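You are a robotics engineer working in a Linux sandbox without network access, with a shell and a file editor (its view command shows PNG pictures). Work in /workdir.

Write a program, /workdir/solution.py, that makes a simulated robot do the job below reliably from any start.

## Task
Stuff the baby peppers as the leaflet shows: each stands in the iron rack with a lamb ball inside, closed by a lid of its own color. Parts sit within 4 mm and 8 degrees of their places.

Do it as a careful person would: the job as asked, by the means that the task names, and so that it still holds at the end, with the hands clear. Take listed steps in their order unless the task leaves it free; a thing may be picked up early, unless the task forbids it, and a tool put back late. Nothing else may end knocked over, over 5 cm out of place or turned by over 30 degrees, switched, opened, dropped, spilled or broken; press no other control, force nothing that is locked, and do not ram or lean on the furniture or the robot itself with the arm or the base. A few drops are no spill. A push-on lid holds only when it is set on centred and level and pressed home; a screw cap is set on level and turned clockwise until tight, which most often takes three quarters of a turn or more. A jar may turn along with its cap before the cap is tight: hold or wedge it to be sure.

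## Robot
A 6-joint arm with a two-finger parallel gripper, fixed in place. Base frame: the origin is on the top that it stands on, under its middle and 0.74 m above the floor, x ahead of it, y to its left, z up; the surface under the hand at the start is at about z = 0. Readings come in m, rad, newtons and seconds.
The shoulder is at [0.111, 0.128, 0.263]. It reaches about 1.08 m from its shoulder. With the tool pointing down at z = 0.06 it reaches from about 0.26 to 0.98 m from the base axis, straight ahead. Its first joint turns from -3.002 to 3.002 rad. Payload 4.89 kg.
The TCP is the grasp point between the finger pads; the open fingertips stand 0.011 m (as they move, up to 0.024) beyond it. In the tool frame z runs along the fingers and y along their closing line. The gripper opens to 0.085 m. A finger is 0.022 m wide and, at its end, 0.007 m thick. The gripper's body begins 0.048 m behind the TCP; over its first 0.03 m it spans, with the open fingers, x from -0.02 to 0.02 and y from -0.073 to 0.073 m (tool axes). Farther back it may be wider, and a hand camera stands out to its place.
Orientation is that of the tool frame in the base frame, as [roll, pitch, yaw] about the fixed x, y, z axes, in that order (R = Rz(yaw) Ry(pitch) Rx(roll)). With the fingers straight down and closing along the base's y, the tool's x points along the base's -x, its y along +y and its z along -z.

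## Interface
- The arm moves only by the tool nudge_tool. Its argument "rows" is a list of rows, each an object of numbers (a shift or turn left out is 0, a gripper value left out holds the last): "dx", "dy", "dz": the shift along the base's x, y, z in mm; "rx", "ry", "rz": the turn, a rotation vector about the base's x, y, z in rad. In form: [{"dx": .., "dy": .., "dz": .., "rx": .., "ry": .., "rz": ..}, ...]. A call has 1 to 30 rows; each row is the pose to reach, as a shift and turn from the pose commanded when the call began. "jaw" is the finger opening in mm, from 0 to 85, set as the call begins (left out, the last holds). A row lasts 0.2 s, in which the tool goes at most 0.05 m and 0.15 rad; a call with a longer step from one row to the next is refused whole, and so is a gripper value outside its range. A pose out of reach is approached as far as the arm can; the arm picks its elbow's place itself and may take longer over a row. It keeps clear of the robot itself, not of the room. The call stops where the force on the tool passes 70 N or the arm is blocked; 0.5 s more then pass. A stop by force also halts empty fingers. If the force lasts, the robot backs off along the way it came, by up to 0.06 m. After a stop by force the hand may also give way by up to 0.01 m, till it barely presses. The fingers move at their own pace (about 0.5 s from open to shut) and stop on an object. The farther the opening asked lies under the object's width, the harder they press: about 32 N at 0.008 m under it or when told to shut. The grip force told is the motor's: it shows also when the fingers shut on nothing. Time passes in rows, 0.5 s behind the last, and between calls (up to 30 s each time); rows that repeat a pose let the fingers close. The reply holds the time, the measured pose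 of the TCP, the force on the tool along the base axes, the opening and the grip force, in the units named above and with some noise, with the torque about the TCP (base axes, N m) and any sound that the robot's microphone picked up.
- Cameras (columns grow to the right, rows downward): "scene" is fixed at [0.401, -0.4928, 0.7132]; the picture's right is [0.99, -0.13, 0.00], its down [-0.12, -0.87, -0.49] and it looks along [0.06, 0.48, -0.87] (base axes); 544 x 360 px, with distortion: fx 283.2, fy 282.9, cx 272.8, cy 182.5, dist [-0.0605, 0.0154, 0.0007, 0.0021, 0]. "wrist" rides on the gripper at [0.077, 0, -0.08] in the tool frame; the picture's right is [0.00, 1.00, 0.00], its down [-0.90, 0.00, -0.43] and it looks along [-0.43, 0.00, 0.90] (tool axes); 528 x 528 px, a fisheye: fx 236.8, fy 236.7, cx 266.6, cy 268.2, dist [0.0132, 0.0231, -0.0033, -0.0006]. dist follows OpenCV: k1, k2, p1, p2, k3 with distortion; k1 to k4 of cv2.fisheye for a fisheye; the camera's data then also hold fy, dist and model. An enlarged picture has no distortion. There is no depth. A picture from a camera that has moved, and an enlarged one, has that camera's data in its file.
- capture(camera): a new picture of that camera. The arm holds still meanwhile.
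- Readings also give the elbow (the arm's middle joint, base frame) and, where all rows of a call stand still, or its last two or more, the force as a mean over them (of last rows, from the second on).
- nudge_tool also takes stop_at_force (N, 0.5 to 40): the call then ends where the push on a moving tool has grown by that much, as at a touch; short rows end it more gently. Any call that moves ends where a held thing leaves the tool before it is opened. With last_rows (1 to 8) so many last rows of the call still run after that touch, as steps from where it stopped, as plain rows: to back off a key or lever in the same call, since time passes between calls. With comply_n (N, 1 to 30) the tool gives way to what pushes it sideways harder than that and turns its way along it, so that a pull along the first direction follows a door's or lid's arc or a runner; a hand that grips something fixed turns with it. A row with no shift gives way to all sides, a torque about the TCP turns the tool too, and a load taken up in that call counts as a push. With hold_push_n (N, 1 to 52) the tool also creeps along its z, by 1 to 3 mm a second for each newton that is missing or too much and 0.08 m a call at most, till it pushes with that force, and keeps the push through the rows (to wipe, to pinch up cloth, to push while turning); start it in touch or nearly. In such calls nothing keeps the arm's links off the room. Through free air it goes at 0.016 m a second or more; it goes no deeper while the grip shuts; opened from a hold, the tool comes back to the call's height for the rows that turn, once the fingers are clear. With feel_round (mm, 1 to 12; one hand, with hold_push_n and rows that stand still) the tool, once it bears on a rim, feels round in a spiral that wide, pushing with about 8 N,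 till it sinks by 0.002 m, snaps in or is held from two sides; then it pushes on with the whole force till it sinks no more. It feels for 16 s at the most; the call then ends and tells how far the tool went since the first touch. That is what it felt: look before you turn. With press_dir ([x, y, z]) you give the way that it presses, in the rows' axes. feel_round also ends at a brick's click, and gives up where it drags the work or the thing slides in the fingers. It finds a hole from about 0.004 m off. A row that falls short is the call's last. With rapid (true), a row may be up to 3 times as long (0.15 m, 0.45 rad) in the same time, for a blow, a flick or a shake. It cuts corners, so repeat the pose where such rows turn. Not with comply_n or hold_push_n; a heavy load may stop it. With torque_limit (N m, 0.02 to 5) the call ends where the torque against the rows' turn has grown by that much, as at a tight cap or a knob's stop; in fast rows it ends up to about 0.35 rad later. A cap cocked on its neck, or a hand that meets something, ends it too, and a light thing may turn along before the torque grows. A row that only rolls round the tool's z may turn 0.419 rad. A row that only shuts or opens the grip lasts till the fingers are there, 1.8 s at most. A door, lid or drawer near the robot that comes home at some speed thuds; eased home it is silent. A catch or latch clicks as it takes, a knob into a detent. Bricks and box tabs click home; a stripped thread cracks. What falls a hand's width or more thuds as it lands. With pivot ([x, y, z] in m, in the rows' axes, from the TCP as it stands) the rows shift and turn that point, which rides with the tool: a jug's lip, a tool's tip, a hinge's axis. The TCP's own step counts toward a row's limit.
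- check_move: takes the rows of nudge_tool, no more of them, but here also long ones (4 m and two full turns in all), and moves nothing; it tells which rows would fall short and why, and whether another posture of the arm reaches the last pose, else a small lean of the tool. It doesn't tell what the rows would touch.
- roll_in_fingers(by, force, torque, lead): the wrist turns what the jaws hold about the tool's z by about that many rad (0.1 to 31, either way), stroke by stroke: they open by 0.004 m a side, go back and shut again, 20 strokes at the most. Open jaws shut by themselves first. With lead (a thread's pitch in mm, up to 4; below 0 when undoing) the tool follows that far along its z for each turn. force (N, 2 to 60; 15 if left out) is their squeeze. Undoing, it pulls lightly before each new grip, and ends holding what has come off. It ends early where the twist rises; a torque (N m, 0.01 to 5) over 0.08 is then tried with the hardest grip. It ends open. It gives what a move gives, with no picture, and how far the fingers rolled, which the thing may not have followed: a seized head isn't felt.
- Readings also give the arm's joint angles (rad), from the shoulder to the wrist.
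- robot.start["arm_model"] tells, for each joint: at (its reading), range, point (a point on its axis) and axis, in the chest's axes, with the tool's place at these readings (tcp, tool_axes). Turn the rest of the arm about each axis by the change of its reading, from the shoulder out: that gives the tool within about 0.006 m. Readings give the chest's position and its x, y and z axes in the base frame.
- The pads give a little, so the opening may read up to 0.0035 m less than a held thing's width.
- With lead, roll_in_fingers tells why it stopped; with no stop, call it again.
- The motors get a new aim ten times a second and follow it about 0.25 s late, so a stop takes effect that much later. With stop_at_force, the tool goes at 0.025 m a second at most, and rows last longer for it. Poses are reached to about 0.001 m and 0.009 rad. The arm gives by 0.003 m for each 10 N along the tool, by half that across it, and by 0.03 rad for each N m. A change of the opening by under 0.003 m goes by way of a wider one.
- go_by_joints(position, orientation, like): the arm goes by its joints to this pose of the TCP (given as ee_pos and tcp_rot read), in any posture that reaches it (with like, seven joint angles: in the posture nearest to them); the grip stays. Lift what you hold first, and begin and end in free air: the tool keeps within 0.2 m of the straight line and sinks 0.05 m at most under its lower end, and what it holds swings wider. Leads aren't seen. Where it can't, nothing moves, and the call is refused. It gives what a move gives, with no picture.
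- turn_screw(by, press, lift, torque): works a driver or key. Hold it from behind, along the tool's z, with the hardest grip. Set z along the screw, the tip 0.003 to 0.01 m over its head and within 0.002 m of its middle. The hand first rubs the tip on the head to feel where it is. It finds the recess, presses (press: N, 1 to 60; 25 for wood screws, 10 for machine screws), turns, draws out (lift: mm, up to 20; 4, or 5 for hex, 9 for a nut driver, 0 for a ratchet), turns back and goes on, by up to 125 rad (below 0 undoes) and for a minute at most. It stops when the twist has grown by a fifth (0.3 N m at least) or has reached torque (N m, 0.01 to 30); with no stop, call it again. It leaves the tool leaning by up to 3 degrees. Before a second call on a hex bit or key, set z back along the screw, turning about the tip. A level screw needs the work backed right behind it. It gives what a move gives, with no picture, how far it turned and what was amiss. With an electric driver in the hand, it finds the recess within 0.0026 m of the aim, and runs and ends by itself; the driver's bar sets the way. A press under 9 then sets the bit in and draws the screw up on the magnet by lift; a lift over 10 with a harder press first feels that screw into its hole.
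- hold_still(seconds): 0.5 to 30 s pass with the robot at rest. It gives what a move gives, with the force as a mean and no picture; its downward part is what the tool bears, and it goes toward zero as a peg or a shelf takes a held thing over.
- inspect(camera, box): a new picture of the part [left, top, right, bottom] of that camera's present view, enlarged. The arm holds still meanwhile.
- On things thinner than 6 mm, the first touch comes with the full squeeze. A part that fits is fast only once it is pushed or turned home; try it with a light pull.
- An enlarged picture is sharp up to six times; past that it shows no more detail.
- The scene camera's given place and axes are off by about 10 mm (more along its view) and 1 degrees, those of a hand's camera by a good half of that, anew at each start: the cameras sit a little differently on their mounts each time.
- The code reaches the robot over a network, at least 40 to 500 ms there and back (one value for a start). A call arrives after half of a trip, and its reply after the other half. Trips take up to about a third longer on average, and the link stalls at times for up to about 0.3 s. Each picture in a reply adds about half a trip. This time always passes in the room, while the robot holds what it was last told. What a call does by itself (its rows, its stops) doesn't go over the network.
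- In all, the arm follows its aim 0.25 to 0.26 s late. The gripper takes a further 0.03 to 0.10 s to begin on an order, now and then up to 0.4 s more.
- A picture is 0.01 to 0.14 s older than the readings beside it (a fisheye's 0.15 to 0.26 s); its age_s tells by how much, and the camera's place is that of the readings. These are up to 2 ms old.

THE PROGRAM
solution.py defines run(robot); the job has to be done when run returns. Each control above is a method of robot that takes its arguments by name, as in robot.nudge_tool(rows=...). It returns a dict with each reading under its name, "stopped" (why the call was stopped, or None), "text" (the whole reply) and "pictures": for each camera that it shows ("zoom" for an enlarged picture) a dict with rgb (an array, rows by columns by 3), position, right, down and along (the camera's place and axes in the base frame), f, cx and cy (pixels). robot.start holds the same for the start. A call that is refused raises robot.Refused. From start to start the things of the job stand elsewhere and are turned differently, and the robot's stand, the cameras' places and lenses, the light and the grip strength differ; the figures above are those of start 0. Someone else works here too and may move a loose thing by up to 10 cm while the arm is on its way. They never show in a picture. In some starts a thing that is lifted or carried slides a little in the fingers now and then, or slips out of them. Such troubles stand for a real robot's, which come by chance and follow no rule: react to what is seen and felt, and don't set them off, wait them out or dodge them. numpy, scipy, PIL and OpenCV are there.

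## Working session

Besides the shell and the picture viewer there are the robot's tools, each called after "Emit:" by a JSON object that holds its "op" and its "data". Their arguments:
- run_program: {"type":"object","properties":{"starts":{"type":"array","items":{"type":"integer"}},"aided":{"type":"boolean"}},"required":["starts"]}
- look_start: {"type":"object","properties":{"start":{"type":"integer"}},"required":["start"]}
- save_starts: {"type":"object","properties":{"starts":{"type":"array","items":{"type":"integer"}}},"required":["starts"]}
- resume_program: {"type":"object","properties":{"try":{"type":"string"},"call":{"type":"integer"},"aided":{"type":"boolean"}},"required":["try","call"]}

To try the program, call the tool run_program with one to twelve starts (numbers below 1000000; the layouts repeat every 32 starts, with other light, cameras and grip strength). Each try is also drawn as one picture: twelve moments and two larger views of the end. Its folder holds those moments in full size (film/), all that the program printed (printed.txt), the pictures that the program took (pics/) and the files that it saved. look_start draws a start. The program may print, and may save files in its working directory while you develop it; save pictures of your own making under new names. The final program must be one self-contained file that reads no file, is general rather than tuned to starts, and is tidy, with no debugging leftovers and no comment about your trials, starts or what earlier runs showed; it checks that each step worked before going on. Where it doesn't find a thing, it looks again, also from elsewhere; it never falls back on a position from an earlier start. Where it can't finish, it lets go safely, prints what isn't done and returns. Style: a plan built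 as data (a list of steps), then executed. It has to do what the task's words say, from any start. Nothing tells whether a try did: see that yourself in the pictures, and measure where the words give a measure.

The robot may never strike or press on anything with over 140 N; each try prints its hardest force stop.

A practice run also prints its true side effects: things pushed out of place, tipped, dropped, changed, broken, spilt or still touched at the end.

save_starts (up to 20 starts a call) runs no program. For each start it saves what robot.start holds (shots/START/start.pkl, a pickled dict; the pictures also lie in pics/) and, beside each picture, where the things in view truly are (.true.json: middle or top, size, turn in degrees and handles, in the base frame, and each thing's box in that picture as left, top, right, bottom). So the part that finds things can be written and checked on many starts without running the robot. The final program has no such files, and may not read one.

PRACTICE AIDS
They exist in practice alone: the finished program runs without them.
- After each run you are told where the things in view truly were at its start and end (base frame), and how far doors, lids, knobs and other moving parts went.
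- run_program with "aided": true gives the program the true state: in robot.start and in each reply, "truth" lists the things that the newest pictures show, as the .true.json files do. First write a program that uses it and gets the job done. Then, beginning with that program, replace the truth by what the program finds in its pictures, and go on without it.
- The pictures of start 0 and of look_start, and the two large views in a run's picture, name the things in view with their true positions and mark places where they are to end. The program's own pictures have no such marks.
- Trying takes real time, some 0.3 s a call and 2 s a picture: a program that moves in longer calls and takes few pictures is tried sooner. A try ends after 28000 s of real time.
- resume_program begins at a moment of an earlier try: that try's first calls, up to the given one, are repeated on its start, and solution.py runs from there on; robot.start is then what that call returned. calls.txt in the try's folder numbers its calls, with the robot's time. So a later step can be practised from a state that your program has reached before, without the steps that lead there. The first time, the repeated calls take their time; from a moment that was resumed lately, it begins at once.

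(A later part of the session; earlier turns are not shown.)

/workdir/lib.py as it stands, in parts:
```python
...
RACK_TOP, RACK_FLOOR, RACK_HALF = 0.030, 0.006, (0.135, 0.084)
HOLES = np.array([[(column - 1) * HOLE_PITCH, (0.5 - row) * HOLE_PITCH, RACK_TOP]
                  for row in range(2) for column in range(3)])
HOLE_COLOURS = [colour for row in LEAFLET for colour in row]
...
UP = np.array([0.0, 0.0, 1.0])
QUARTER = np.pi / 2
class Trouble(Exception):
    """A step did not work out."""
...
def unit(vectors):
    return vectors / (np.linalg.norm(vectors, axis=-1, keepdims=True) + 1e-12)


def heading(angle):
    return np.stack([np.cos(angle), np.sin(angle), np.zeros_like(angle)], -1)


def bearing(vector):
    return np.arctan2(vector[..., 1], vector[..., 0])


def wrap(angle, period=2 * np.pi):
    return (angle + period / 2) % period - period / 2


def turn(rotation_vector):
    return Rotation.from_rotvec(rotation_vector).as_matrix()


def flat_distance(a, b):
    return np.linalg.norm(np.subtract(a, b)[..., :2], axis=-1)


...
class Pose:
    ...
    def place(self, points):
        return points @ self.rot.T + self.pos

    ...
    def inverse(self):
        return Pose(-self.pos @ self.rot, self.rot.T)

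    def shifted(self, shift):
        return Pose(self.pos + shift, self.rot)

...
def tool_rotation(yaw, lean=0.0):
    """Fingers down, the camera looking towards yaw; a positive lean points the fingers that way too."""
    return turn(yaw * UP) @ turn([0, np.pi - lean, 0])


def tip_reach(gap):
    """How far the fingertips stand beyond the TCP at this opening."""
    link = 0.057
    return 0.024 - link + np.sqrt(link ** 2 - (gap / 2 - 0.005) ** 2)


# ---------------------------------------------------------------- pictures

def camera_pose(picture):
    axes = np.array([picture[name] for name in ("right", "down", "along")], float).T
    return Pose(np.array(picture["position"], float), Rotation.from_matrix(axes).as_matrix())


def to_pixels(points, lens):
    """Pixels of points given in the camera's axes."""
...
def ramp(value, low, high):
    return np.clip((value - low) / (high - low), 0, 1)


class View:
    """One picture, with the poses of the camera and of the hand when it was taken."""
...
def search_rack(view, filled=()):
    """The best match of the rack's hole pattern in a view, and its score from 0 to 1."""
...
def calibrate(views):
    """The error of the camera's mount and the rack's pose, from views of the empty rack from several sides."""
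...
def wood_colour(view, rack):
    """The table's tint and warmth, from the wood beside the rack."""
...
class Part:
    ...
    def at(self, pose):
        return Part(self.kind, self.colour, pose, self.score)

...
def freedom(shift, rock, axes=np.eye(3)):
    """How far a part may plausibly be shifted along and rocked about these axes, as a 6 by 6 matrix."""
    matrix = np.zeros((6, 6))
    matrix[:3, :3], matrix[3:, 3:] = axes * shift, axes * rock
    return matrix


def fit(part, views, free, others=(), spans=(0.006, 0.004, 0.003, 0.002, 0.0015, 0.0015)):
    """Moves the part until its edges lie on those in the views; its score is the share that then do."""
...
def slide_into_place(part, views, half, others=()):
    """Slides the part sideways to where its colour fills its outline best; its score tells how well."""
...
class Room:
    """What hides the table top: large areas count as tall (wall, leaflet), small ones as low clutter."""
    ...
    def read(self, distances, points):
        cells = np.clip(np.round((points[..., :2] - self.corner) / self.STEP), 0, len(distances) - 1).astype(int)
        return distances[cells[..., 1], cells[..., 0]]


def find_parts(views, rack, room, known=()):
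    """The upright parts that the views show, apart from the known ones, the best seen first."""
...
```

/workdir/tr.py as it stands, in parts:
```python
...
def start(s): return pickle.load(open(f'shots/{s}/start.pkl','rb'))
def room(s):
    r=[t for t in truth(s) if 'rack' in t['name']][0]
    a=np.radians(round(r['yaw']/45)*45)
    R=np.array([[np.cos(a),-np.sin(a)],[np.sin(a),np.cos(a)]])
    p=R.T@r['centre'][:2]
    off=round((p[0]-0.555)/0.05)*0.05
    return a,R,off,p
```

```bash
cd /workdir && cat > src/f_motion.py <<'E'


# ---------------------------------------------------------------- planning moves

SHOULDER = np.array([0.06, 0.0, 0.263])
SIDE_OFFSET, KNUCKLE, HAND_LENGTH = 0.134, 0.100, 0.242
STRETCH, TWIST = (0.17, 0.80), 2.8
STAND = Pose(np.array([0.025, -0.025, 0.0])), (0.135, 0.195), 0.11
CLUTTER_HEIGHT, TRAVEL_HEIGHT = 0.075, 0.068


def hand_spheres(gap):
    """The hand as spheres: x, y, z in the tool's axes, and the radius."""
    half, tip = gap / 2, tip_reach(gap)
    finger = [(0.006, half + 0.005, tip - 0.005, 0.006), (-0.006, half + 0.005, tip - 0.005, 0.006),
              (0, half + 0.006, tip - 0.022, 0.012), (0, 0.6 * half + 0.022, tip - 0.048, 0.017),
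              (0, 0.048 + half / 8, -0.06, 0.02), (0, 0.05, -0.09, 0.022)]
    body = [(0, 0, -0.072, 0.026), (0, 0, -0.11, 0.043), (0, 0, -0.17, 0.045), (0, 0, -HAND_LENGTH, 0.06),
            (0.083, 0, -0.093, 0.023), (0.055, 0, -0.115, 0.025), (-0.044, 0, -0.115, 0.02)]
    return np.array(finger + [(x, -y, z, radius) for x, y, z, radius in finger] + body)


def posture(pos, rot):
    """The first joint's angle, the stretch from the shoulder, the last joint's angle and the wrist's two housings."""
    wrist = pos - HAND_LENGTH * rot[..., 2]
    swing = bearing(wrist - SHOULDER) - np.arcsin(np.minimum(SIDE_OFFSET / flat_distance(wrist, SHOULDER), 1))
    side = heading(swing + QUARTER)
    hinge = unit(np.cross(rot[..., 2], side))
    knuckle = wrist - KNUCKLE * hinge
    forearm = knuckle - SIDE_OFFSET * side
    twist = np.arctan2(np.sum(rot[..., 1] * hinge, -1), -np.sum(rot[..., 0] * hinge, -1))
    return swing, np.linalg.norm(forearm - SHOULDER, axis=-1), twist, np.stack([knuckle, forearm], -2)


def yaw_and_lean(tool):
    """The tool's yaw, counted on from the first joint's angle, and its remaining lean as a rotation vector."""
    axis = np.cross(-UP, tool.rot[:, 2])
    lean = unit(axis) * np.arctan2(np.linalg.norm(axis), -tool.rot[2, 2])
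    swing = posture(tool.pos, tool.rot)[0]
    yaw = swing + wrap(bearing(-(turn(-lean) @ tool.rot)[:, 0]) - swing)
    return np.append(yaw, turn(-yaw * UP) @ lean)


def straight(start, goal, step=0.04):
    """Poses in even steps along the straight way to the goal."""
    shift, rotation = goal.pos - start.pos, Rotation.from_matrix(goal.rot @ start.rot.T).as_rotvec()
    count = int(max(np.linalg.norm(shift) / step, np.linalg.norm(rotation) / 0.12)) + 1
    return [Pose(start.pos + share * shift, turn(share * rotation) @ start.rot)
            for share in np.arange(1, count + 1) / count]


def arc(start, goal, turning):
    """Poses along an arc round the robot's base; the hand turns over this stretch of the way."""
    share = np.linspace(0, 1, 121)[:, None]
    ends = np.array([[flat_distance(pose.pos, SHOULDER), bearing(pose.pos - SHOULDER), pose.pos[2], *yaw_and_lean(pose)]
                     for pose in (start, goal)])
    way = ends[0] + np.hstack([share] * 3 + [ramp(share, *turning)] * 4) * (ends[1] - ends[0])
    pos = SHOULDER * [1, 1, 0] + way[:, :1] * heading(way[:, 1]) + way[:, 2:3] * UP
    rot = turn(way[:, 3:4] * UP) @ turn(way[:, 4:]) @ tool_rotation(0.0)
    effort = np.cumsum(np.maximum(np.linalg.norm(np.diff(pos, axis=0), axis=1) / 0.036,
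                                  np.linalg.norm(np.diff(way[:, 3:], axis=0), axis=1) / 0.11))
    rows = np.unique(np.searchsorted(effort, np.linspace(0, effort[-1], int(effort[-1]) + 2)[1:]))
    return [Pose(pos[row + 1], rot[row + 1]) for row in rows]


class Planner:
    """Rates poses of the hand by how near they come to things and to the limits of the arm."""

    def __init__(self, gap, room=None, rack=None, parts=(), held=None):
        self.room, self.spheres = room, hand_spheres(gap)
        if held:
            skin = np.vstack([piece[::37] for piece in held.pieces])
            self.spheres = np.vstack([self.spheres, np.insert(skin, 3, 0.001, axis=1)])
        self.boxes = [STAND] + [(rack, RACK_HALF, RACK_TOP)] * bool(rack)
        pieces = [piece for part in parts for piece in part.pieces]
        self.posts = [(piece.mean(0), flat_distance(piece, piece.mean(0)).max(), piece[:, 2].max()) for piece in pieces]

    def costs(self, poses):
        """About 1 for each spot of the hand that would just touch something."""
        pos, rot = np.array([pose.pos for pose in poses]), np.array([pose.rot for pose in poses])
        _, stretch, twist, housings = posture(pos, rot)
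        centres = np.hstack([pos[:, None] + self.spheres[:, :3] @ rot.transpose(0, 2, 1), housings])
        radii, height = np.append(self.spheres[:, 3], [0.06, 0.06]), centres[..., 2]

        def crowding(beside, top, wanted):
            above = height - top
            clear = np.hypot(np.maximum(beside, 0), np.maximum(above, 0)) + np.minimum(np.maximum(beside, above), 0)
            return np.maximum(1 - (clear - radii) / wanted, 0) ** 2

        cost = crowding(-1.0, 0.0, 0.004)
        for (pose, half, top), wanted in zip(self.boxes, (0.03, 0.006)):
            cost += crowding((np.abs(pose.local(centres)[..., :2]) - half).max(-1), top, wanted)
        for middle, radius, top in self.posts:
            cost += crowding(flat_distance(centres, middle) - radius, top, 0.012)
        if self.room:
            cost += crowding(self.room.read(self.room.tall, centres), 1.0, 0.03)
            cost += 0.1 * np.minimum(crowding(self.room.read(self.room.low, centres), CLUTTER_HEIGHT, 0.012), 1)
        overreach = np.maximum(STRETCH[0] - stretch, 0) + np.maximum(stretch - STRETCH[1], 0)
        return cost.sum(1) + (overreach / 0.005) ** 2 + (np.maximum(np.abs(twist) - TWIST, 0) / 0.05) ** 2

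    def effort(self, poses):
        """A mild preference for an upright hand with its last joint near the middle."""
        pos, rot = np.array([pose.pos for pose in poses]), np.array([pose.rot for pose in poses])
        return 1.2 * (1 + rot[:, 2, 2]) + 0.02 * posture(pos, rot)[2] ** 2

    def lowest(self, pose):
        return (pose.place(self.spheres[:, :3])[:, 2] - self.spheres[:, 3]).min()

    def route(self, start, goal):
        """The lowest clear way: up, round and down."""
        floor = max(TRAVEL_HEIGHT + pose.pos[2] - self.lowest(pose) for pose in (start, goal))
        options = []
        for rise, turning in itertools.product((0, 0.02, 0.04, 0.07, 0.12), ((0, 1), (0.5, 1), (0, 0.5), (0.3, 0.7))):
            up, down = (pose.shifted(max(floor + rise - pose.pos[2], 0) * UP) for pose in (start, goal))
            way = straight(start, up) + [up] + arc(up, down, turning) + [down] + straight(down, goal)
            options.append((self.costs(way).sum() + 3 * rise + 0.004 * len(way), way))
        return min(options, key=lambda option: option[0])[1]


# ---------------------------------------------------------------- the arm

class Arm:
    """Moves the hand and takes pictures with its camera."""

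    def __init__(self, robot):
        self.robot, self.lens = robot, robot.start["pictures"]["wrist"]
        self.note(robot.start)
        self.mount = self.tool.inverse() @ camera_pose(self.lens)
        self.mount_error, self.wood = Pose(np.zeros(3)), (0.0, 0.4)

    def note(self, reply):
        self.tool = Pose(np.array(reply["ee_pos"]), Rotation.from_euler("xyz", reply["tcp_rot"]).as_matrix())
        self.gap, self.stopped = reply["finger_gap"], reply["stopped"]

    def rows(self, poses):
        changes = [[*(pose.pos - self.tool.pos) * 1000, *Rotation.from_matrix(pose.rot @ self.tool.rot.T).as_rotvec()]
                   for pose in poses]
        return [dict(zip(("dx", "dy", "dz", "rx", "ry", "rz"), map(float, change))) for change in changes]

    def follow(self, poses, **options):
        """Goes through these poses; tells whether it did without being stopped."""
        while poses:
            count = len(poses) if len(poses) <= 30 else 24
            self.note(self.robot.nudge_tool(rows=self.rows(poses[:count]), **options))
            if self.stopped:
                return False
            poses = poses[count:] and straight(self.tool, poses[count]) + poses[count + 1:]
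        return True

    def go(self, poses, gap=None):
        """Goes through these poses and comes to rest at the last."""
        options = {} if gap is None else {"jaw": 1000 * gap}
        if not self.follow(poses + poses[-1:] * 2, **options):
            raise Trouble(f"the move was stopped: {self.stopped}")
        if np.linalg.norm(self.tool.pos - poses[-1].pos) > 0.015:
            raise Trouble("the arm does not reach there")

    def settle(self, goal):
        """Takes out the last millimetres between the hand and a pose close by."""
        for _ in range(3):
            off = goal.inverse() @ self.tool
            if np.linalg.norm(off.pos) > 0.0006 or Rotation.from_matrix(off.rot).magnitude() > 0.01:
                self.go(straight(self.tool, goal))

    def feel(self, goal, step=0.005):
        """Goes straight to the goal, but stops at a touch; tells whether it got there."""
        return self.follow(straight(self.tool, goal, step), stop_at_force=4)

    def set_jaws(self, gap):
        self.note(self.robot.nudge_tool(rows=[{}], jaw=1000 * gap))

    def can_reach(self, pose):
        way = straight(self.tool, pose)
        return "would fall short" not in self.robot.check_move(rows=self.rows(way[-1:]))

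    def viewpoint(self, camera, yaw, lean):
        """The hand's pose that puts its camera at this place."""
        rot = tool_rotation(yaw, lean)
        return Pose(camera - rot @ self.mount.pos, rot)

    def view(self, picture, gap):
        return View(picture, self.mount_error, camera_pose(picture) @ self.mount.inverse(), gap, self.wood)

    def look(self):
        return self.view(self.robot.capture(camera="wrist")["pictures"]["wrist"], self.gap)

    def look_closely(self, centre, radius):
        """An enlarged picture of what lies within this radius of a place."""
        local = (self.tool @ self.mount @ self.mount_error).local(centre)
        size = self.lens["rgb"].shape[0]
        half = np.clip(self.lens["f"] * radius / np.linalg.norm(local), 30, size / 2 - 1)
        pixel = np.clip(to_pixels(local, self.lens), half, size - half)
        box = [float(edge) for edge in (*(pixel - half), *(pixel + half))]
        return self.view(self.robot.inspect(camera="wrist", box=box)["pictures"]["zoom"], self.gap)
E
cat > src/g_job.py <<'E'


# ---------------------------------------------------------------- the job

@dataclass(frozen=True)
class Handling:
    spot: float      # height of the gripped spot above the part's origin
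    inset: float     # how far behind the fingertips that spot lies
    width: float     # the opening that shows a good grip
    opening: float   # the opening on the way to the part
    squeeze: float   # the opening asked for to grip it
    release: float   # the opening to let it go
    hover: float     # height of its origin while it is aimed at its place
    let_go: float    # height of its origin when it is let go
    seat: float      # height of its origin in the end


HANDLING = {
    "pepper": Handling(0.043, 0.009, 0.049, 0.072, 0.038, 0.062, 0.045, RACK_FLOOR, RACK_FLOOR),
    "ball": Handling(0.000, 0.008, 0.033, 0.050, 0.024, 0.042, 0.088, 0.069, 0.028),
    "lid": Handling(0.0295, 0.010, 0.010, 0.034, 0.000, 0.030, 0.072, 0.052, 0.052),
}


@dataclass(frozen=True)
class Step:
    kind: str
    hole: int

    @property
    def colour(self):
        return "lamb" if self.kind == "ball" else HOLE_COLOURS[self.hole]

    def __str__(self):
        return f"the {self.colour} {self.kind} for hole {self.hole + 1}"


PLAN = [Step(kind, hole) for kind in ("pepper", "ball", "lid") for hole in range(len(HOLES))]

# Where the camera goes, from the rack's middle: away from the robot, to the left, up; then its yaw and lean.
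OVERVIEWS = [(-0.2, 0.08, 0.36, 0.0, -0.26), (-0.1, -0.12, 0.36, -1.2, -0.26),
             (0.08, -0.05, 0.36, 0.0, -0.26), (0.0, 0.08, 0.36, 1.2, -0.26)]
CALIBRATION_VIEWS = [(0.0, -0.03, 0.21, 1.6, -0.17), (0.0, 0.0, 0.21, 0.5, -0.44),
                     (-0.044, 0.024, 0.21, -0.5, 0.0), (0.0, 0.0, 0.21, -1.6, -0.35)]
LOOK_BACK = 0.07


def upright(pose):
    return Pose(pose.pos, turn(pose.yaw * UP))


def grasps(part):
    """Poses of the hand that grip the part across its axis."""
    handling = HANDLING[part.kind]
    poses = []
    for yaw, lean in itertools.product(np.radians(np.arange(0, 360, 10)), np.radians(np.arange(-35, 31, 5))):
        rot = tool_rotation(yaw, lean)
        spot = (handling.spot + 0.009 * abs(np.sin(lean))) * UP
        poses.append(part.pose @ Pose(spot + (handling.inset - tip_reach(handling.width)) * rot[:, 2], rot))
    return poses


def backed_off(tool, distance):
    return tool.shifted(-distance * tool.rot[:, 2])


class Cook:
    """Knows where everything is and carries out the steps."""

    def __init__(self, robot):
        self.arm = Arm(robot)
        self.rack = self.room = self.held = None
        self.loose, self.placed = [], {}

    def others(self, part=None):
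        return [other for other in [*self.loose, *self.placed.values()] if other is not part]

    def planner(self, gap, without=None):
        return Planner(gap, self.room, self.rack, self.others(without), self.held)

    def travel(self, goal, gap=None):
        self.arm.go(self.planner(gap or self.arm.gap).route(self.arm.tool, goal), gap)

    def visit(self, centre, viewpoint):
        away, left, height, yaw, lean = viewpoint
        angle = bearing(centre - SHOULDER)
        camera = centre * [1, 1, 0] + turn(angle * UP) @ [away, left, height]
        self.travel(self.arm.viewpoint(camera, angle + yaw, lean))

    def find_rack(self):
        arm = self.arm
        hint = search_rack(View(arm.robot.start["pictures"]["scene"]))[0].pos
        for aside in (0.0, 0.0, -0.5, 0.5, -1.0, 1.0):
            for angle in (bearing(arm.tool.pos - SHOULDER), bearing(hint - SHOULDER) + aside):
                self.travel(Pose(SHOULDER + 0.4 * heading(angle) + 0.1 * UP, tool_rotation(angle)))
            rack, score = search_rack(arm.look())
            if score > 0.55:
                return rack
        raise Trouble("the rack was not found")

    def overviews(self, centre):
        views = []
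        for viewpoint in OVERVIEWS:
            self.visit(centre, viewpoint)
            views.append(self.arm.look())
        return views

    def prepare(self):
        arm = self.arm
        rack = self.find_rack()
        views = self.overviews(rack.pos)
        close_ups = []
        for viewpoint in CALIBRATION_VIEWS:
            self.visit(rack.pos, viewpoint)
            close_ups.append(arm.look_closely(rack.place(RACK_TOP * UP), 0.115))
        arm.mount_error, self.rack, misfit = calibrate(close_ups)
        if misfit > 0.0004:
            raise Trouble("the pictures of the rack do not agree")
        arm.wood = wood_colour(arm.view(views[2].lens, views[2].gap), self.rack)
        views = [arm.view(view.lens, view.gap) for view in views]
        self.take_stock(views, Room(views, self.rack))
        self.room = Room(views, self.rack, self.loose)

    def take_stock(self, views, room):
        wanted = [(step.kind, step.colour) for step in PLAN if step not in self.placed]
        self.loose = []
        for part in find_parts(views, self.rack, room, self.placed.values()):
            if (part.kind, part.colour) in wanted:
                wanted.remove((part.kind, part.colour))
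                self.loose.append(part)

    def best_grasp(self, part):
        poses = grasps(part)
        planner = self.planner(HANDLING[part.kind].opening, without=part)
        costs = planner.effort(poses) + sum(planner.costs([backed_off(pose, back) for pose in poses])
                                            for back in (0, LOOK_BACK / 2, LOOK_BACK))
        return costs.min(), poses[costs.argmin()]

    def sharpen(self, part, view, free, reach):
        others = self.others(part)
        rough = slide_into_place(part, [view], reach, others) if reach else part
        turns = (0,) if part.kind == "ball" else (0, 0.52, -0.52)
        fits = [fit(rough.at(rough.pose @ Pose(np.zeros(3), turn(angle * UP))), [view], free, others) for angle in turns]
        return max(fits, key=lambda found: found.score)

    def pick_up(self, step):
        arm, handling = self.arm, HANDLING[step.kind]
        choice = [part for part in self.loose if (part.kind, part.colour) == (step.kind, step.colour)]
        if not choice:
            raise Trouble("it is not in sight")
        part = min(choice, key=lambda part: self.best_grasp(part)[0])
        for _ in range(3):
            grasp = self.best_grasp(part)[1]
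            self.travel(backed_off(grasp, LOOK_BACK), handling.opening)
            view = arm.look_closely(part.middle, 0.05)
            found = self.sharpen(part, view, freedom((0.01, 0.01, 0), (0, 0, 0.5 * (part.kind != "ball"))), 0.021)
            self.trace("table", found, view)
            if found.score < 0.5:
                raise Trouble("it is not where it was")
            shift, part.pose = found.pose.pos - part.pose.pos, found.pose
            if np.linalg.norm(shift) < 0.008:
                break
        grasp = grasp.shifted(shift)
        arm.settle(backed_off(grasp, LOOK_BACK))
        if not arm.feel(grasp):
            raise Trouble("the fingers met something on the way to it")
        arm.set_jaws(handling.squeeze)
        if abs(arm.gap - handling.width) > 0.005:
            raise Trouble(f"the fingers closed to {arm.gap * 1000:.0f} mm")
        self.loose.remove(part)
        in_hand = arm.tool.inverse() @ part.pose
        self.held = part.at(in_hand.shifted([0, -in_hand.place(handling.spot * UP)[1], 0]))

    def seat(self, step, height):
        return Pose(self.rack.place(HOLES[step.hole] * [1, 1, 0]) + height * UP, self.rack.rot)

    def aim(self, step, height, near=None):
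        seat, hold = self.seat(step, height), self.held.pose.inverse()
        angles = np.arange(36) * np.pi / 18 if step.kind == "ball" else np.arange(4) * QUARTER
        poses = [seat @ Pose(np.zeros(3), turn(angle * UP)) @ hold for angle in angles]
        if near and step.kind == "ball":
            return Pose(seat.pos - near.rot @ self.held.pose.pos, near.rot)
        if near:
            return max(poses, key=lambda pose: np.trace(pose.rot.T @ near.rot))
        planner = self.planner(HANDLING[step.kind].release)
        return poses[np.argmin(planner.costs(poses) + planner.effort(poses))]

    def put_down(self, step):
        arm, handling = self.arm, HANDLING[step.kind]
        hover = self.aim(step, handling.hover, None)
        self.travel(hover)
        for _ in range(3):
            guess = self.held.at(arm.tool @ self.held.pose)
            view = arm.look_closely(guess.middle, 0.045)
            rock = (0, 0, 0) if step.kind == "ball" else (0.02, 0.1, 0.3)
            found = self.sharpen(guess, view, freedom((0.002, 0.0005, 0.002), rock, arm.tool.rot), 0)
            self.trace("hand", found, view, guess)
            self.held = found.at(view.tool.inverse() @ found.pose)
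            hover = self.aim(step, handling.hover, hover)
            arm.settle(hover)
            if np.linalg.norm(found.pose.pos - guess.pose.pos) < 0.002:
                break
        goal = self.aim(step, handling.let_go, hover)
        if arm.feel(goal.shifted(0.004 * UP), 0.004):
            arm.feel(goal.shifted(-0.003 * UP * (step.kind != "ball")), 0.0015)
        short = arm.tool.pos[2] - goal.pos[2]
        print(f"   short {short * 1000:.1f} side {flat_distance(arm.tool.pos, goal.pos) * 1000:.1f} {arm.stopped}")
        if short > 0.012:
            raise Trouble("it did not go in")
        arm.set_jaws(handling.release)
        part, self.held = self.held.at(self.seat(step, handling.seat)), None
        arm.go(straight(arm.tool, arm.tool.shifted(LOOK_BACK * UP)), 0.075)
        view = arm.look_closely(part.middle, 0.05)
        found = self.sharpen(part, view, freedom((0.004, 0.004, 0.002), (0.05, 0.05, 0.3)), 0)
        self.trace("placed", found, view, part)
        self.placed[step] = part

    def trace(self, *what):
        pass


def run(robot):
    cook = Cook(robot)
    cook.prepare()
    for step in PLAN:
        print(step)
        cook.pick_up(step)
        cook.put_down(step)
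E
cat > src/z_dev.py <<'E'


# ---- dev only
import pickle, traceback
LOG = []
class Spy:
    def __init__(s, robot):
        s.r = robot; s.start = robot.start; s.Refused = robot.Refused; s.truth = robot.start.get('truth'); s.n = 0; s.t = 0
    def __getattr__(s, name):
        def call(**kw):
            r = getattr(s.r, name)(**kw); s.n += 1
            if r.get('truth') and r.get('pictures'): s.truth = r['truth']
            s.t = r.get('t', s.t)
            if r.get('stopped') and 'stop_at_force' not in kw: print('   !! call', s.n, 't', s.t, r['stopped'], r.get('ee_pos'), r.get('finger_gap'))
            extra = {k: v for k, v in r.items() if k not in ('t','ee_pos','tcp_rot','force','finger_gap','grip_force','stopped','text','torque','joint angles','elbow','chest position','chest axes','pictures','truth',"joints allow a turn about the tool's z of") and 'mean' not in k}
            if extra: print('   ?? call', s.n, str(extra)[:300])
            return r
        return call
def _trace(self, tag, found, view, guess=None):
    spy = self.arm.robot; T = spy.truth
    text = f'   [{spy.n}] {tag} {found} score {found.score:.2f}'
    if guess is not None:
        d = guess.pose.inverse() @ found.pose
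        text += f' moved {np.round(1000*(found.pose.pos-guess.pose.pos),1)} tilt {np.degrees(found.pose.tilt):.1f} yaw {np.degrees(wrap(d.yaw,QUARTER)):.1f}'
    t = None
    if T:
        c = found.pose.place({'pepper': 0.026, 'lid': 0.0195, 'ball': 0}[found.kind] * UP)
        same = [t for t in T if found.colour in t['name'] and ('lid' in t['name']) == (found.kind == 'lid')]
        if same:
            t = min(same, key=lambda t: np.linalg.norm(t['centre'] - c))
            text += f" | err {np.round(1000*(c-t['centre']),1)} yaw {np.degrees(wrap(found.pose.yaw-np.radians(t['yaw']),QUARTER)):.1f} true tilt {t.get('tilt')}"
    print(text)
    LOG.append(dict(tag=tag, found=(found.kind, found.colour, found.pose.pos, found.pose.rot, found.score), guess=guess and (guess.pose.pos, guess.pose.rot), truth=t, call=spy.n,
                    picture=view.lens, gap=view.gap, wood=view.wood, tool=(view.tool.pos, view.tool.rot), mount_error=(self.arm.mount_error.pos, self.arm.mount_error.rot),
                    rack=(self.rack.pos, self.rack.rot), others=[(p.kind, p.colour, p.pose.pos, p.pose.rot) for p in self.others()]))
Cook.trace = _trace
_run = run
def run(robot):
    spy = Spy(robot)
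    try:
        _run(spy)
    except Exception:
        print(traceback.format_exc()[-900:])
    print('calls', spy.n, 't', spy.t)
    pickle.dump(LOG, open('log.pkl', 'wb'))
    print('\n' * 2500)
E
cat > build.sh <<'E'
cd /workdir; cat src/[a-y]_*.py > lib.py
if [ "$1" = dev ]; then cat lib.py src/z_dev.py > solution.py; fi
if [ "$1" = final ]; then cp lib.py solution.py; fi
python3 -c "import lib"
E
sh build.sh dev; python3 - <<'E'
import sys; sys.path.insert(0,'/workdir')
from lib import *
R=Rotation.from_euler('xyz',[3.142,0,3.142]).as_matrix()
print(posture(np.array([0.5963,-0.0678,0.3356]),R))
print(yaw_and_lean(Pose(np.array([0.5963,-0.0678,0.3356]),tool_rotation(0.5,0.3))))
E
```

```text
(np.float64(-0.37607826231053876), np.float64(0.5277044790647257), np.float64(-0.37648563708707294), array([[ 0.50328875, -0.03097386,  0.577585  ],
       [ 0.45407381, -0.15560889,  0.577585  ]]))
[ 5.00000000e-01 -1.16015288e-16 -3.00000000e-01  0.00000000e+00]
```

Emit:
{"op": "run_program", "data": {"starts": [5], "aided": true}}

```text
start 5: the program ran to its end; ended at 553 s after 309 calls; force stops 0; side effects: none; picture: runs/011_start5/film.png
truly, at the start (base frame, m): iron pepper rack middle [0.633, -0.293, 0.016], turned -45.0 degrees; red baby pepper middle [0.486, -0.176, 0.026], turned -79.0 degrees; lamb ball middle [0.682, -0.156, 0.02], turned 61.0 degrees; red pepper lid middle [0.933, -0.32, 0.02], turned -138.0 degrees; yellow baby pepper middle [0.635, 0.042, 0.026], turned -151.0 degrees; lamb ball middle [0.735, -0.192, 0.02], turned -175.0 degrees; yellow pepper lid middle [0.653, -0.54, 0.02], turned -177.0 degrees; green baby pepper middle [0.371, -0.25, 0.026], turned 56.0 degrees; lamb ball middle [0.78, -0.237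, 0.02], turned -125.0 degrees; green pepper lid middle [0.783, -0.45, 0.02], turned -1.0 degrees; green baby pepper middle [0.534, -0.076, 0.026], turned -1.0 degrees; lamb ball middle [0.726, -0.11, 0.02], turned -75.0 degrees; green pepper lid middle [0.879, -0.399, 0.02], turned 149.0 degrees; yellow baby pepper middle [0.491, -0.399, 0.026], turned 158.0 degrees; lamb ball middle [0.771, -0.155, 0.02], turned -25.0 degrees; yellow pepper lid middle [0.862, -0.279, 0.02], turned -97.0 degrees
truly, at the end (base frame, m): iron pepper rack middle [0.633, -0.293, 0.016], turned -45.0 degrees; red baby pepper middle [0.55, -0.265, 0.032], turned -45.0 degrees; red pepper lid middle [0.715, -0.323, 0.072], turned 158.0 degrees; yellow baby pepper middle [0.661, -0.267, 0.032], turned 132.0 degrees; yellow pepper lid middle [0.606, -0.321, 0.072], turned -137.0 degrees; green baby pepper middle [0.661, -0.376, 0.032], turned 49.0 degrees; green pepper lid middle [0.66, -0.377, 0.072], turned -43.0 degrees; green baby pepper middle [0.605, -0.211, 0.032], turned -47.0 degrees; green pepper lid middle [0.607, -0.21, 0.072], turned 135.0 degrees; yellow baby pepper middle [0.604, -0.321, 0.032], turned 128.0 degrees; yellow pepper lid middle [0.661, -0.266, 0.072], turned -138.0 degrees; red baby pepper middle [0.715, -0.322, 0.032], turned -135.0 degrees; red pepper lid middle [0.55, -0.264, 0.072], turned -47.0 degrees; meatball dish middle [0.753, -0.173, 0.005], turned -45.0 degrees; leaflet middle [0.929, -0.091, 0.133], turned -45.0 degrees; air knob middle [0.329, -0.032, 0.01], turned -45.0 degrees
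```

```bash
cd /workdir && ls runs | tail -3 && grep -v '^$' runs/011_start5/printed.txt | cut -c1-170
```

```text
009_start43
010_start5
011_start5
   ?? call 3 {'taken': ''}
   ?? call 5 {'taken': ''}
   ?? call 7 {'taken': ''}
   ?? call 9 {'taken': ''}
   ?? call 11 {'taken': ''}
   ?? call 13 {'1.24 times; it has an f, cx and cy of its own': ''}
   ?? call 15 {'1.28 times; it has an f, cx and cy of its own': ''}
   ?? call 17 {'1.21 times; it has an f, cx and cy of its own': ''}
   ?? call 19 {'1.22 times; it has an f, cx and cy of its own': ''}
the green pepper for hole 1
   ?? call 21 {'4.16 times; it has an f, cx and cy of its own': ''}
   [21] table green pepper score 0.94 | err [-0.5 -0.3  0. ] yaw 0.6 true tilt 0
   ?? call 28 {'2.90 times; it has an f, cx and cy of its own': ''}
   [28] hand green pepper score 0.96 moved [-0.1 -0.6 -1.1] tilt 0.9 yaw -11.6 | err [-0.5  0.1 -1.2] yaw -4.8 true tilt 0
   ?? call 33 {'stopped in row 5': "the force on the tool changed by as much as was asked; the commanded pose now lies on the row's line, as far along as the tool got"}
   short -0.3 side 1.2 stopped in row 5: the force on the tool changed by as much as was asked; the commanded pose now lies on the row's line, as far along as the tool go
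   ?? call 36 {'4.13 times; it has an f, cx and cy of its own': ''}
   [36] placed green pepper score 0.93 moved [-0.3  0.8 -0.7] tilt 0.3 yaw 4.3 | err [-0.1 -0.8 -0.7] yaw -0.3 true tilt 0
the yellow pepper for hole 2
   ?? call 38 {'4.16 times; it has an f, cx and cy of its own': ''}
   [38] table yellow pepper score 0.87 | err [-0.6 -0.4  0. ] yaw -8.2 true tilt 0
   ?? call 45 {'2.90 times; it has an f, cx and cy of its own': ''}
   [45] hand yellow pepper score 0.87 moved [ 0.4 -0.2 -0.4] tilt 1.7 yaw 14.8 | err [-0.2 -0.9 -0.9] yaw 6.2 true tilt 0
   ?? call 50 {'stopped in row 5': "the force on the tool changed by as much as was asked; the commanded pose now lies on the row's line, as far along as the tool got"}
   short -0.1 side 0.1 stopped in row 5: the force on the tool changed by as much as was asked; the commanded pose now lies on the row's line, as far along as the tool go
   ?? call 53 {'4.02 times; it has an f, cx and cy of its own': ''}
   [53] placed yellow pepper score 0.87 moved [-1.7 -0.6 -1.3] tilt 0.4 yaw -6.8 | err [-0.9 -0.5 -1.3] yaw -0.4 true tilt 0
the red pepper for hole 3
   ?? call 55 {'4.15 times; it has an f, cx and cy of its own': ''}
   [55] table red pepper score 0.84 | err [-0.7 -0.3 -0. ] yaw -1.1 true tilt 0
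   ?? call 62 {'2.89 times; it has an f, cx and cy of its own': ''}
   [62] hand red pepper score 0.95 moved [ 0.6 -0.2 -0.7] tilt 0.2 yaw 2.2 | err [ 0.2 -0.7 -1.2] yaw -0.6 true tilt 1
   short -0.6 side 0.5 None
   ?? call 68 {'4.05 times; it has an f, cx and cy of its own': ''}
   [68] placed red pepper score 0.92 moved [ 0.2  0.3 -0.7] tilt 0.4 yaw 2.4 | err [ 0.1 -0.9 -0.7] yaw 1.8 true tilt 0
the red pepper for hole 4
   ?? call 70 {'4.06 times; it has an f, cx and cy of its own': ''}
   [70] table red pepper score 0.73 | err [-145.1  202.6   -6. ] yaw -0.0 true tilt 0
   ?? call 77 {'2.91 times; it has an f, cx and cy of its own': ''}
   [77] hand red pepper score 0.91 moved [ 1.2 -0.  -0.9] tilt 0.6 yaw -1.7 | err [164.  -59.5  39.9] yaw -2.1 true tilt 0
   ?? call 82 {'stopped in row 5': "the force on the tool changed by as much as was asked; the commanded pose now lies on the row's line, as far along as the tool got"}
   short -0.7 side 0.3 stopped in row 5: the force on the tool changed by as much as was asked; the commanded pose now lies on the row's line, as far along as the tool go
   ?? call 85 {'3.87 times; it has an f, cx and cy of its own': ''}
   [85] placed red pepper score 0.87 moved [-0.7 -0.4 -0.7] tilt 0.2 yaw 0.0 | err [164.2 -58.4  -0.7] yaw -0.6 true tilt 0
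the yellow pepper for hole 5
   ?? call 87 {'4.25 times; it has an f, cx and cy of its own': ''}
   [87] table yellow pepper score 0.98 | err [ 0.4 -0.   0. ] yaw -0.3 true tilt 0
   ?? call 94 {'3.02 times; it has an f, cx and cy of its own': ''}
   [94] hand yellow pepper score 0.97 moved [ 0.7  0.4 -1.4] tilt 1.6 yaw 1.9 | err [-0.1 -0.4 -1. ] yaw 2.3 true tilt 0
   ?? call 99 {'stopped in row 6': "the force on the tool changed by as much as was asked; the commanded pose now lies on the row's line, as far along as the tool got"}
   short -0.6 side 0.8 stopped in row 6: the force on the tool changed by as much as was asked; the commanded pose now lies on the row's line, as far along as the tool go
   ?? call 102 {'4.32 times; it has an f, cx and cy of its own': ''}
   [102] placed yellow pepper score 1.00 moved [ 0.7 -1.1 -1.4] tilt 0.5 yaw -2.8 | err [-0.1 -0.6 -1.4] yaw -0.4 true tilt 0
the green pepper for hole 6
   ?? call 104 {'4.19 times; it has an f, cx and cy of its own': ''}
   [104] table green pepper score 0.98 | err [-0.4 -0.6  0. ] yaw -0.6 true tilt 0
   ?? call 111 {'3.05 times; it has an f, cx and cy of its own': ''}
   [111] hand green pepper score 0.96 moved [ 0.4 -0.3 -0.3] tilt 1.0 yaw 2.5 | err [-0.   0.  -0.2] yaw 2.1 true tilt 0
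   ?? call 116 {'stopped in row 5': "the force on the tool changed by as much as was asked; the commanded pose now lies on the row's line, as far along as the tool got"}
   short 0.1 side 0.5 stopped in row 5: the force on the tool changed by as much as was asked; the commanded pose now lies on the row's line, as far along as the tool got
   ?? call 119 {'4.41 times; it has an f, cx and cy of its own': ''}
   [119] placed green pepper score 0.99 moved [-1.4 -0.8 -0.5] tilt 0.7 yaw -1.6 | err [-0.6  0.2 -0.5] yaw -0.3 true tilt 0
the lamb ball for hole 1
   ?? call 121 {'3.92 times; it has an f, cx and cy of its own': ''}
   [121] table lamb ball score 0.82 | err [ 2.  1. -2.] yaw 29.0 true tilt 0
   ?? call 128 {'2.66 times; it has an f, cx and cy of its own': ''}
   [128] hand lamb ball score 0.62 moved [-0.6  0.6 -0.2] tilt 0.4 yaw 0.0 | err [ 0.2 -1.3 -2. ] yaw 29.8 true tilt 1
   short -0.3 side 1.4 None
   ?? call 135 {'4.42 times; it has an f, cx and cy of its own': ''}
   [135] placed lamb ball score 0.00 moved [0. 0. 0.] tilt 0.0 yaw 0.0 | err [-0.8  0.3  0. ] yaw -22.6 true tilt 0
the lamb ball for hole 2
   ?? call 137 {'3.85 times; it has an f, cx and cy of its own': ''}
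   [137] table lamb ball score 0.86 | err [-1.1  0.5 -2. ] yaw -5.0 true tilt 0
   ?? call 144 {'2.66 times; it has an f, cx and cy of its own': ''}
   [144] hand lamb ball score 0.59 moved [-0.3  0.4  0.4] tilt 0.2 yaw 0.0 | err [-0.2  0.5 -1.9] yaw -4.4 true tilt 2
   short 0.2 side 1.4 None
   ?? call 152 {'4.99 times; it has an f, cx and cy of its own': ''}
   [152] placed lamb ball score 0.00 moved [0. 0. 0.] tilt 0.0 yaw 0.0 | err [-0.3 -0.9 -1. ] yaw -11.6 true tilt 4
the lamb ball for hole 3
   ?? call 154 {'3.93 times; it has an f, cx and cy of its own': ''}
   [154] table lamb ball score 0.84 | err [ 0.9  1.2 -2. ] yaw 35.0 true tilt 0
   ?? call 159 {'2.63 times; it has an f, cx and cy of its own': ''}
   [159] hand lamb ball score 0.27 moved [-0.2  0.2  0.2] tilt 0.5 yaw 0.0 | err [ 0.8 -1.1 -1.4] yaw 35.4 true tilt 0
   short -1.1 side 0.3 None
   ?? call 166 {'4.58 times; it has an f, cx and cy of its own': ''}
   [166] placed lamb ball score 0.00 moved [0. 0. 0.] tilt 0.0 yaw 0.0 | err [ 1.1 -0.2  0. ] yaw -11.6 true tilt 2
the lamb ball for hole 4
   ?? call 168 {'3.95 times; it has an f, cx and cy of its own': ''}
   [168] table lamb ball score 0.69 | err [ 1.4  1.9 -2. ] yaw -15.0 true tilt 0
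   ?? call 175 {'2.69 times; it has an f, cx and cy of its own': ''}
   [175] hand lamb ball score 0.36 moved [ 0.1 -0.1  0.4] tilt 0.3 yaw 0.0 | err [ 1.4 -1.1 -1.9] yaw -15.6 true tilt 2
   short 1.6 side 0.6 None
   ?? call 181 {'4.48 times; it has an f, cx and cy of its own': ''}
   [181] placed lamb ball score 0.00 moved [0. 0. 0.] tilt 0.0 yaw 0.0 | err [-0.  -1.1 -1. ] yaw 23.4 true tilt 4
the lamb ball for hole 5
   ?? call 183 {'3.98 times; it has an f, cx and cy of its own': ''}
   [183] table lamb ball score 0.80 | err [ 1.9  0.9 -2. ] yaw 25.0 true tilt 0
   ?? call 190 {'2.67 times; it has an f, cx and cy of its own': ''}
   [190] hand lamb ball score 0.70 moved [-0.4  0.2  0.7] tilt 0.3 yaw 0.0 | err [ 1.2 -0.4 -2.1] yaw 29.4 true tilt 10
   short 1.2 side 0.4 None
   ?? call 198 {'4.41 times; it has an f, cx and cy of its own': ''}
   [198] placed lamb ball score 0.00 moved [0. 0. 0.] tilt 0.0 yaw 0.0 | err [ 0.4  0.6 -2. ] yaw -35.6 true tilt 30
the lamb ball for hole 6
   ?? call 200 {'3.84 times; it has an f, cx and cy of its own': ''}
   [200] table lamb ball score 0.82 | err [102.3 121.5 -11. ] yaw -21.0 true tilt 4
   ?? call 207 {'2.68 times; it has an f, cx and cy of its own': ''}
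   [207] hand lamb ball score 0.55 moved [-0.1 -0.1  0.4] tilt 0.4 yaw 0.0 | err [-53.7  56.5  54.4] yaw 24.5 true tilt 30
   short 0.4 side 1.2 None
   ?? call 215 {'4.53 times; it has an f, cx and cy of its own': ''}
   [215] placed lamb ball score 0.00 moved [0. 0. 0.] tilt 0.0 yaw 0.0 | err [-54.2  56.4  -2. ] yaw -35.6 true tilt 30
the green lid for hole 1
   ?? call 217 {'4.20 times; it has an f, cx and cy of its own': ''}
   [217] table green lid score 0.98 | err [-0.5 -0.8 -0.5] yaw -0.4 true tilt 0
   ?? call 222 {'3.12 times; it has an f, cx and cy of its own': ''}
   [222] hand green lid score 1.00 moved [-0.3 -0.   0.1] tilt 0.5 yaw -2.6 | err [-0.2 -0.4 -0.4] yaw -2.2 true tilt 0
   ?? call 227 {'stopped in row 5': "the force on the tool changed by as much as was asked; the commanded pose now lies on the row's line, as far along as the tool got"}
   short 0.2 side 0.7 stopped in row 5: the force on the tool changed by as much as was asked; the commanded pose now lies on the row's line, as far along as the tool got
   ?? call 230 {'4.23 times; it has an f, cx and cy of its own': ''}
   [230] placed green lid score 0.94 moved [ 0.   0.2 -0. ] tilt 0.0 yaw 0.7 | err [-0.8  0.5 -0.5] yaw -1.9 true tilt 0
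the yellow lid for hole 2
   ?? call 232 {'4.31 times; it has an f, cx and cy of its own': ''}
   [232] table yellow lid score 0.96 | err [-1.3 -1.1 -0.5] yaw 2.8 true tilt 0
   ?? call 238 {'3.12 times; it has an f, cx and cy of its own': ''}
   [238] hand yellow lid score 0.81 moved [-0.1 -0.2  0. ] tilt 0.2 yaw 0.1 | err [-0.2  0.5  0.1] yaw 2.3 true tilt 0
   ?? call 242 {'stopped in row 6': "the force on the tool changed by as much as was asked; the commanded pose now lies on the row's line, as far along as the tool got"}
   short 0.2 side 1.1 stopped in row 6: the force on the tool changed by as much as was asked; the commanded pose now lies on the row's line, as far along as the tool got
   ?? call 245 {'4.17 times; it has an f, cx and cy of its own': ''}
   [245] placed yellow lid score 1.00 moved [-0.1  0.1 -0. ] tilt 0.1 yaw -2.5 | err [-1.5  0.2 -0.5] yaw -1.1 true tilt 0
the red lid for hole 3
   ?? call 247 {'4.24 times; it has an f, cx and cy of its own': ''}
   [247] table red lid score 0.89 | err [-230.1 -289.5   -0.5] yaw -11.5 true tilt 0
   ?? call 254 {'3.12 times; it has an f, cx and cy of its own': ''}
   [254] hand red lid score 0.96 moved [ 0.  -0.1 -0.6] tilt 0.2 yaw -0.9 | err [-382.9   52.6   70.7] yaw 1.8 true tilt 0
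   ?? call 257 {'stopped in row 6': "the force on the tool changed by as much as was asked; the commanded pose now lies on the row's line, as far along as the tool got"}
   short -0.3 side 1.2 stopped in row 6: the force on the tool changed by as much as was asked; the commanded pose now lies on the row's line, as far along as the tool go
   ?? call 260 {'4.01 times; it has an f, cx and cy of its own': ''}
   [260] placed red lid score 0.00 moved [-0.5  1.3 -0.2] tilt 0.1 yaw 0.9 | err [-383.4   56.    51.3] yaw 3.3 true tilt 0
the red lid for hole 4
   ?? call 262 {'4.22 times; it has an f, cx and cy of its own': ''}
   [262] table red lid score 0.86 | err [-0.6 -0.5 -0.5] yaw -0.1 true tilt 0
   ?? call 268 {'3.13 times; it has an f, cx and cy of its own': ''}
   [268] hand red lid score 1.00 moved [-0.4 -0.3  0.2] tilt 2.1 yaw -22.7 | err [0.3 0.6 0.3] yaw -23.3 true tilt 0
   ?? call 273 {'stopped in row 6': "the force on the tool changed by as much as was asked; the commanded pose now lies on the row's line, as far along as the tool got"}
   short 1.3 side 1.0 stopped in row 6: the force on the tool changed by as much as was asked; the commanded pose now lies on the row's line, as far along as the tool got
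   ?? call 276 {'3.94 times; it has an f, cx and cy of its own': ''}
   [276] placed red lid score 1.00 moved [-1.6  0.7 -0.2] tilt 0.1 yaw -31.6 | err [-1.6  1.6 -0.7] yaw 34.8 true tilt 0
the yellow lid for hole 5
   ?? call 278 {'4.26 times; it has an f, cx and cy of its own': ''}
   [278] table yellow lid score 1.00 | err [-0.5 -0.5 -0.5] yaw 0.5 true tilt 0
   ?? call 285 {'3.09 times; it has an f, cx and cy of its own': ''}
   [285] hand yellow lid score 0.77 moved [-0.1 -0.1 -0. ] tilt 0.4 yaw 3.4 | err [-0.4 -0.1 -0.7] yaw 2.9 true tilt 0
   ?? call 290 {'stopped in row 5': "the force on the tool changed by as much as was asked; the commanded pose now lies on the row's line, as far along as the tool got"}
   short 0.1 side 0.4 stopped in row 5: the force on the tool changed by as much as was asked; the commanded pose now lies on the row's line, as far along as the tool got
   ?? call 293 {'4.20 times; it has an f, cx and cy of its own': ''}
   [293] placed yellow lid score 0.00 moved [-0.4  0.7 -0.1] tilt 0.1 yaw -0.7 | err [-1.   0.3 -0.6] yaw 1.7 true tilt 0
the green lid for hole 6
   ?? call 295 {'4.23 times; it has an f, cx and cy of its own': ''}
   [295] table green lid score 1.00 | err [-0.4 -0.5 -0.5] yaw -5.2 true tilt 0
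   ?? call 301 {'3.15 times; it has an f, cx and cy of its own': ''}
   [301] hand green lid score 0.95 moved [-0.4 -0.   0.1] tilt 0.7 yaw 5.0 | err [-0.1  0.1  0.2] yaw -0.4 true tilt 0
   ?? call 306 {'stopped in row 4': "the force on the tool changed by as much as was asked; the commanded pose now lies on the row's line, as far along as the tool got"}
   short -0.0 side 0.5 stopped in row 4: the force on the tool changed by as much as was asked; the commanded pose now lies on the row's line, as far along as the tool go
   ?? call 309 {'4.19 times; it has an f, cx and cy of its own': ''}
   [309] placed green lid score 1.00 moved [-0.2  0.3 -0. ] tilt 0.1 yaw 0.2 | err [-1.3 -0.4 -0.5] yaw -0.4 true tilt 0
calls 309 t 552.9
```

View /workdir/runs/011_start5/film.png

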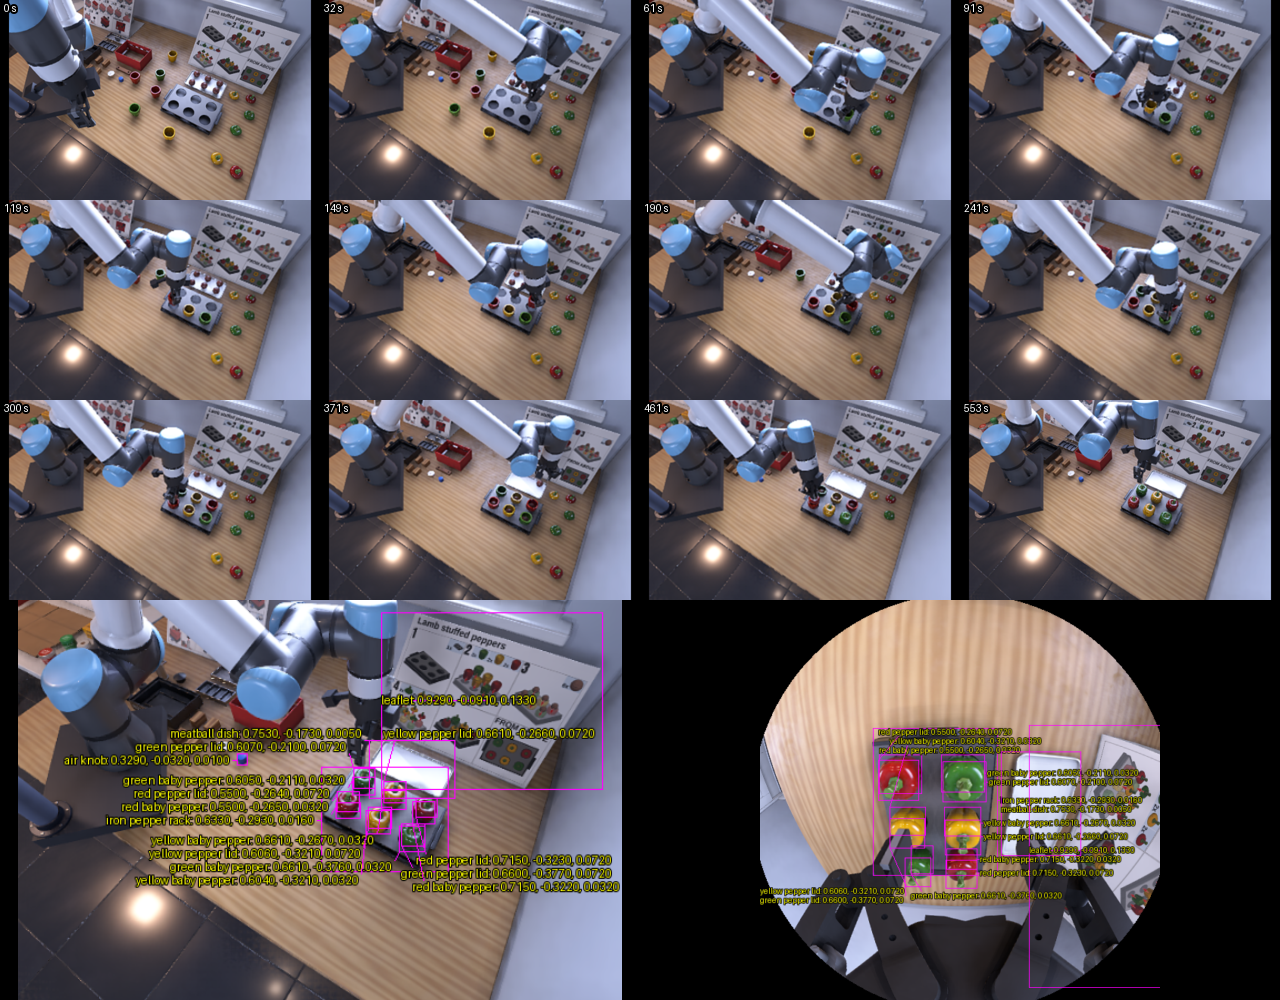

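```bash
cd /workdir && python3 - <<'E'
s=open('src/z_dev.py').read()
s=s.replace("and 'mean' not in k}","and 'mean' not in k and k != 'taken' and 'times; it has' not in k and not k.startswith('stopped in row')}")
s=s.replace("""        print(traceback.format_exc()[-900:])
""","""        print(traceback.format_exc()[-500:])
        spy.capture(camera='wrist'); spy.capture(camera='scene')
        print('TRUTH', [(t['name'], t['centre'], t['tilt']) for t in spy.truth or [] if t['tilt'] > 3])
""")
s=s.replace("print('calls', spy.n, 't', spy.t)","print('calls', spy.n, 't', spy.t, 'real', round(time.time() - T0))")
s=s.replace("import pickle, traceback","import pickle, traceback, time\nT0 = time.time()")
open('src/z_dev.py','w').write(s)
s=open('src/g_job.py').read()
s=s.replace(" {arm.stopped}\")"," {bool(arm.stopped)}\")")
open('src/g_job.py','w').write(s)
E
sh build.sh dev
```

```text
(no output)
```

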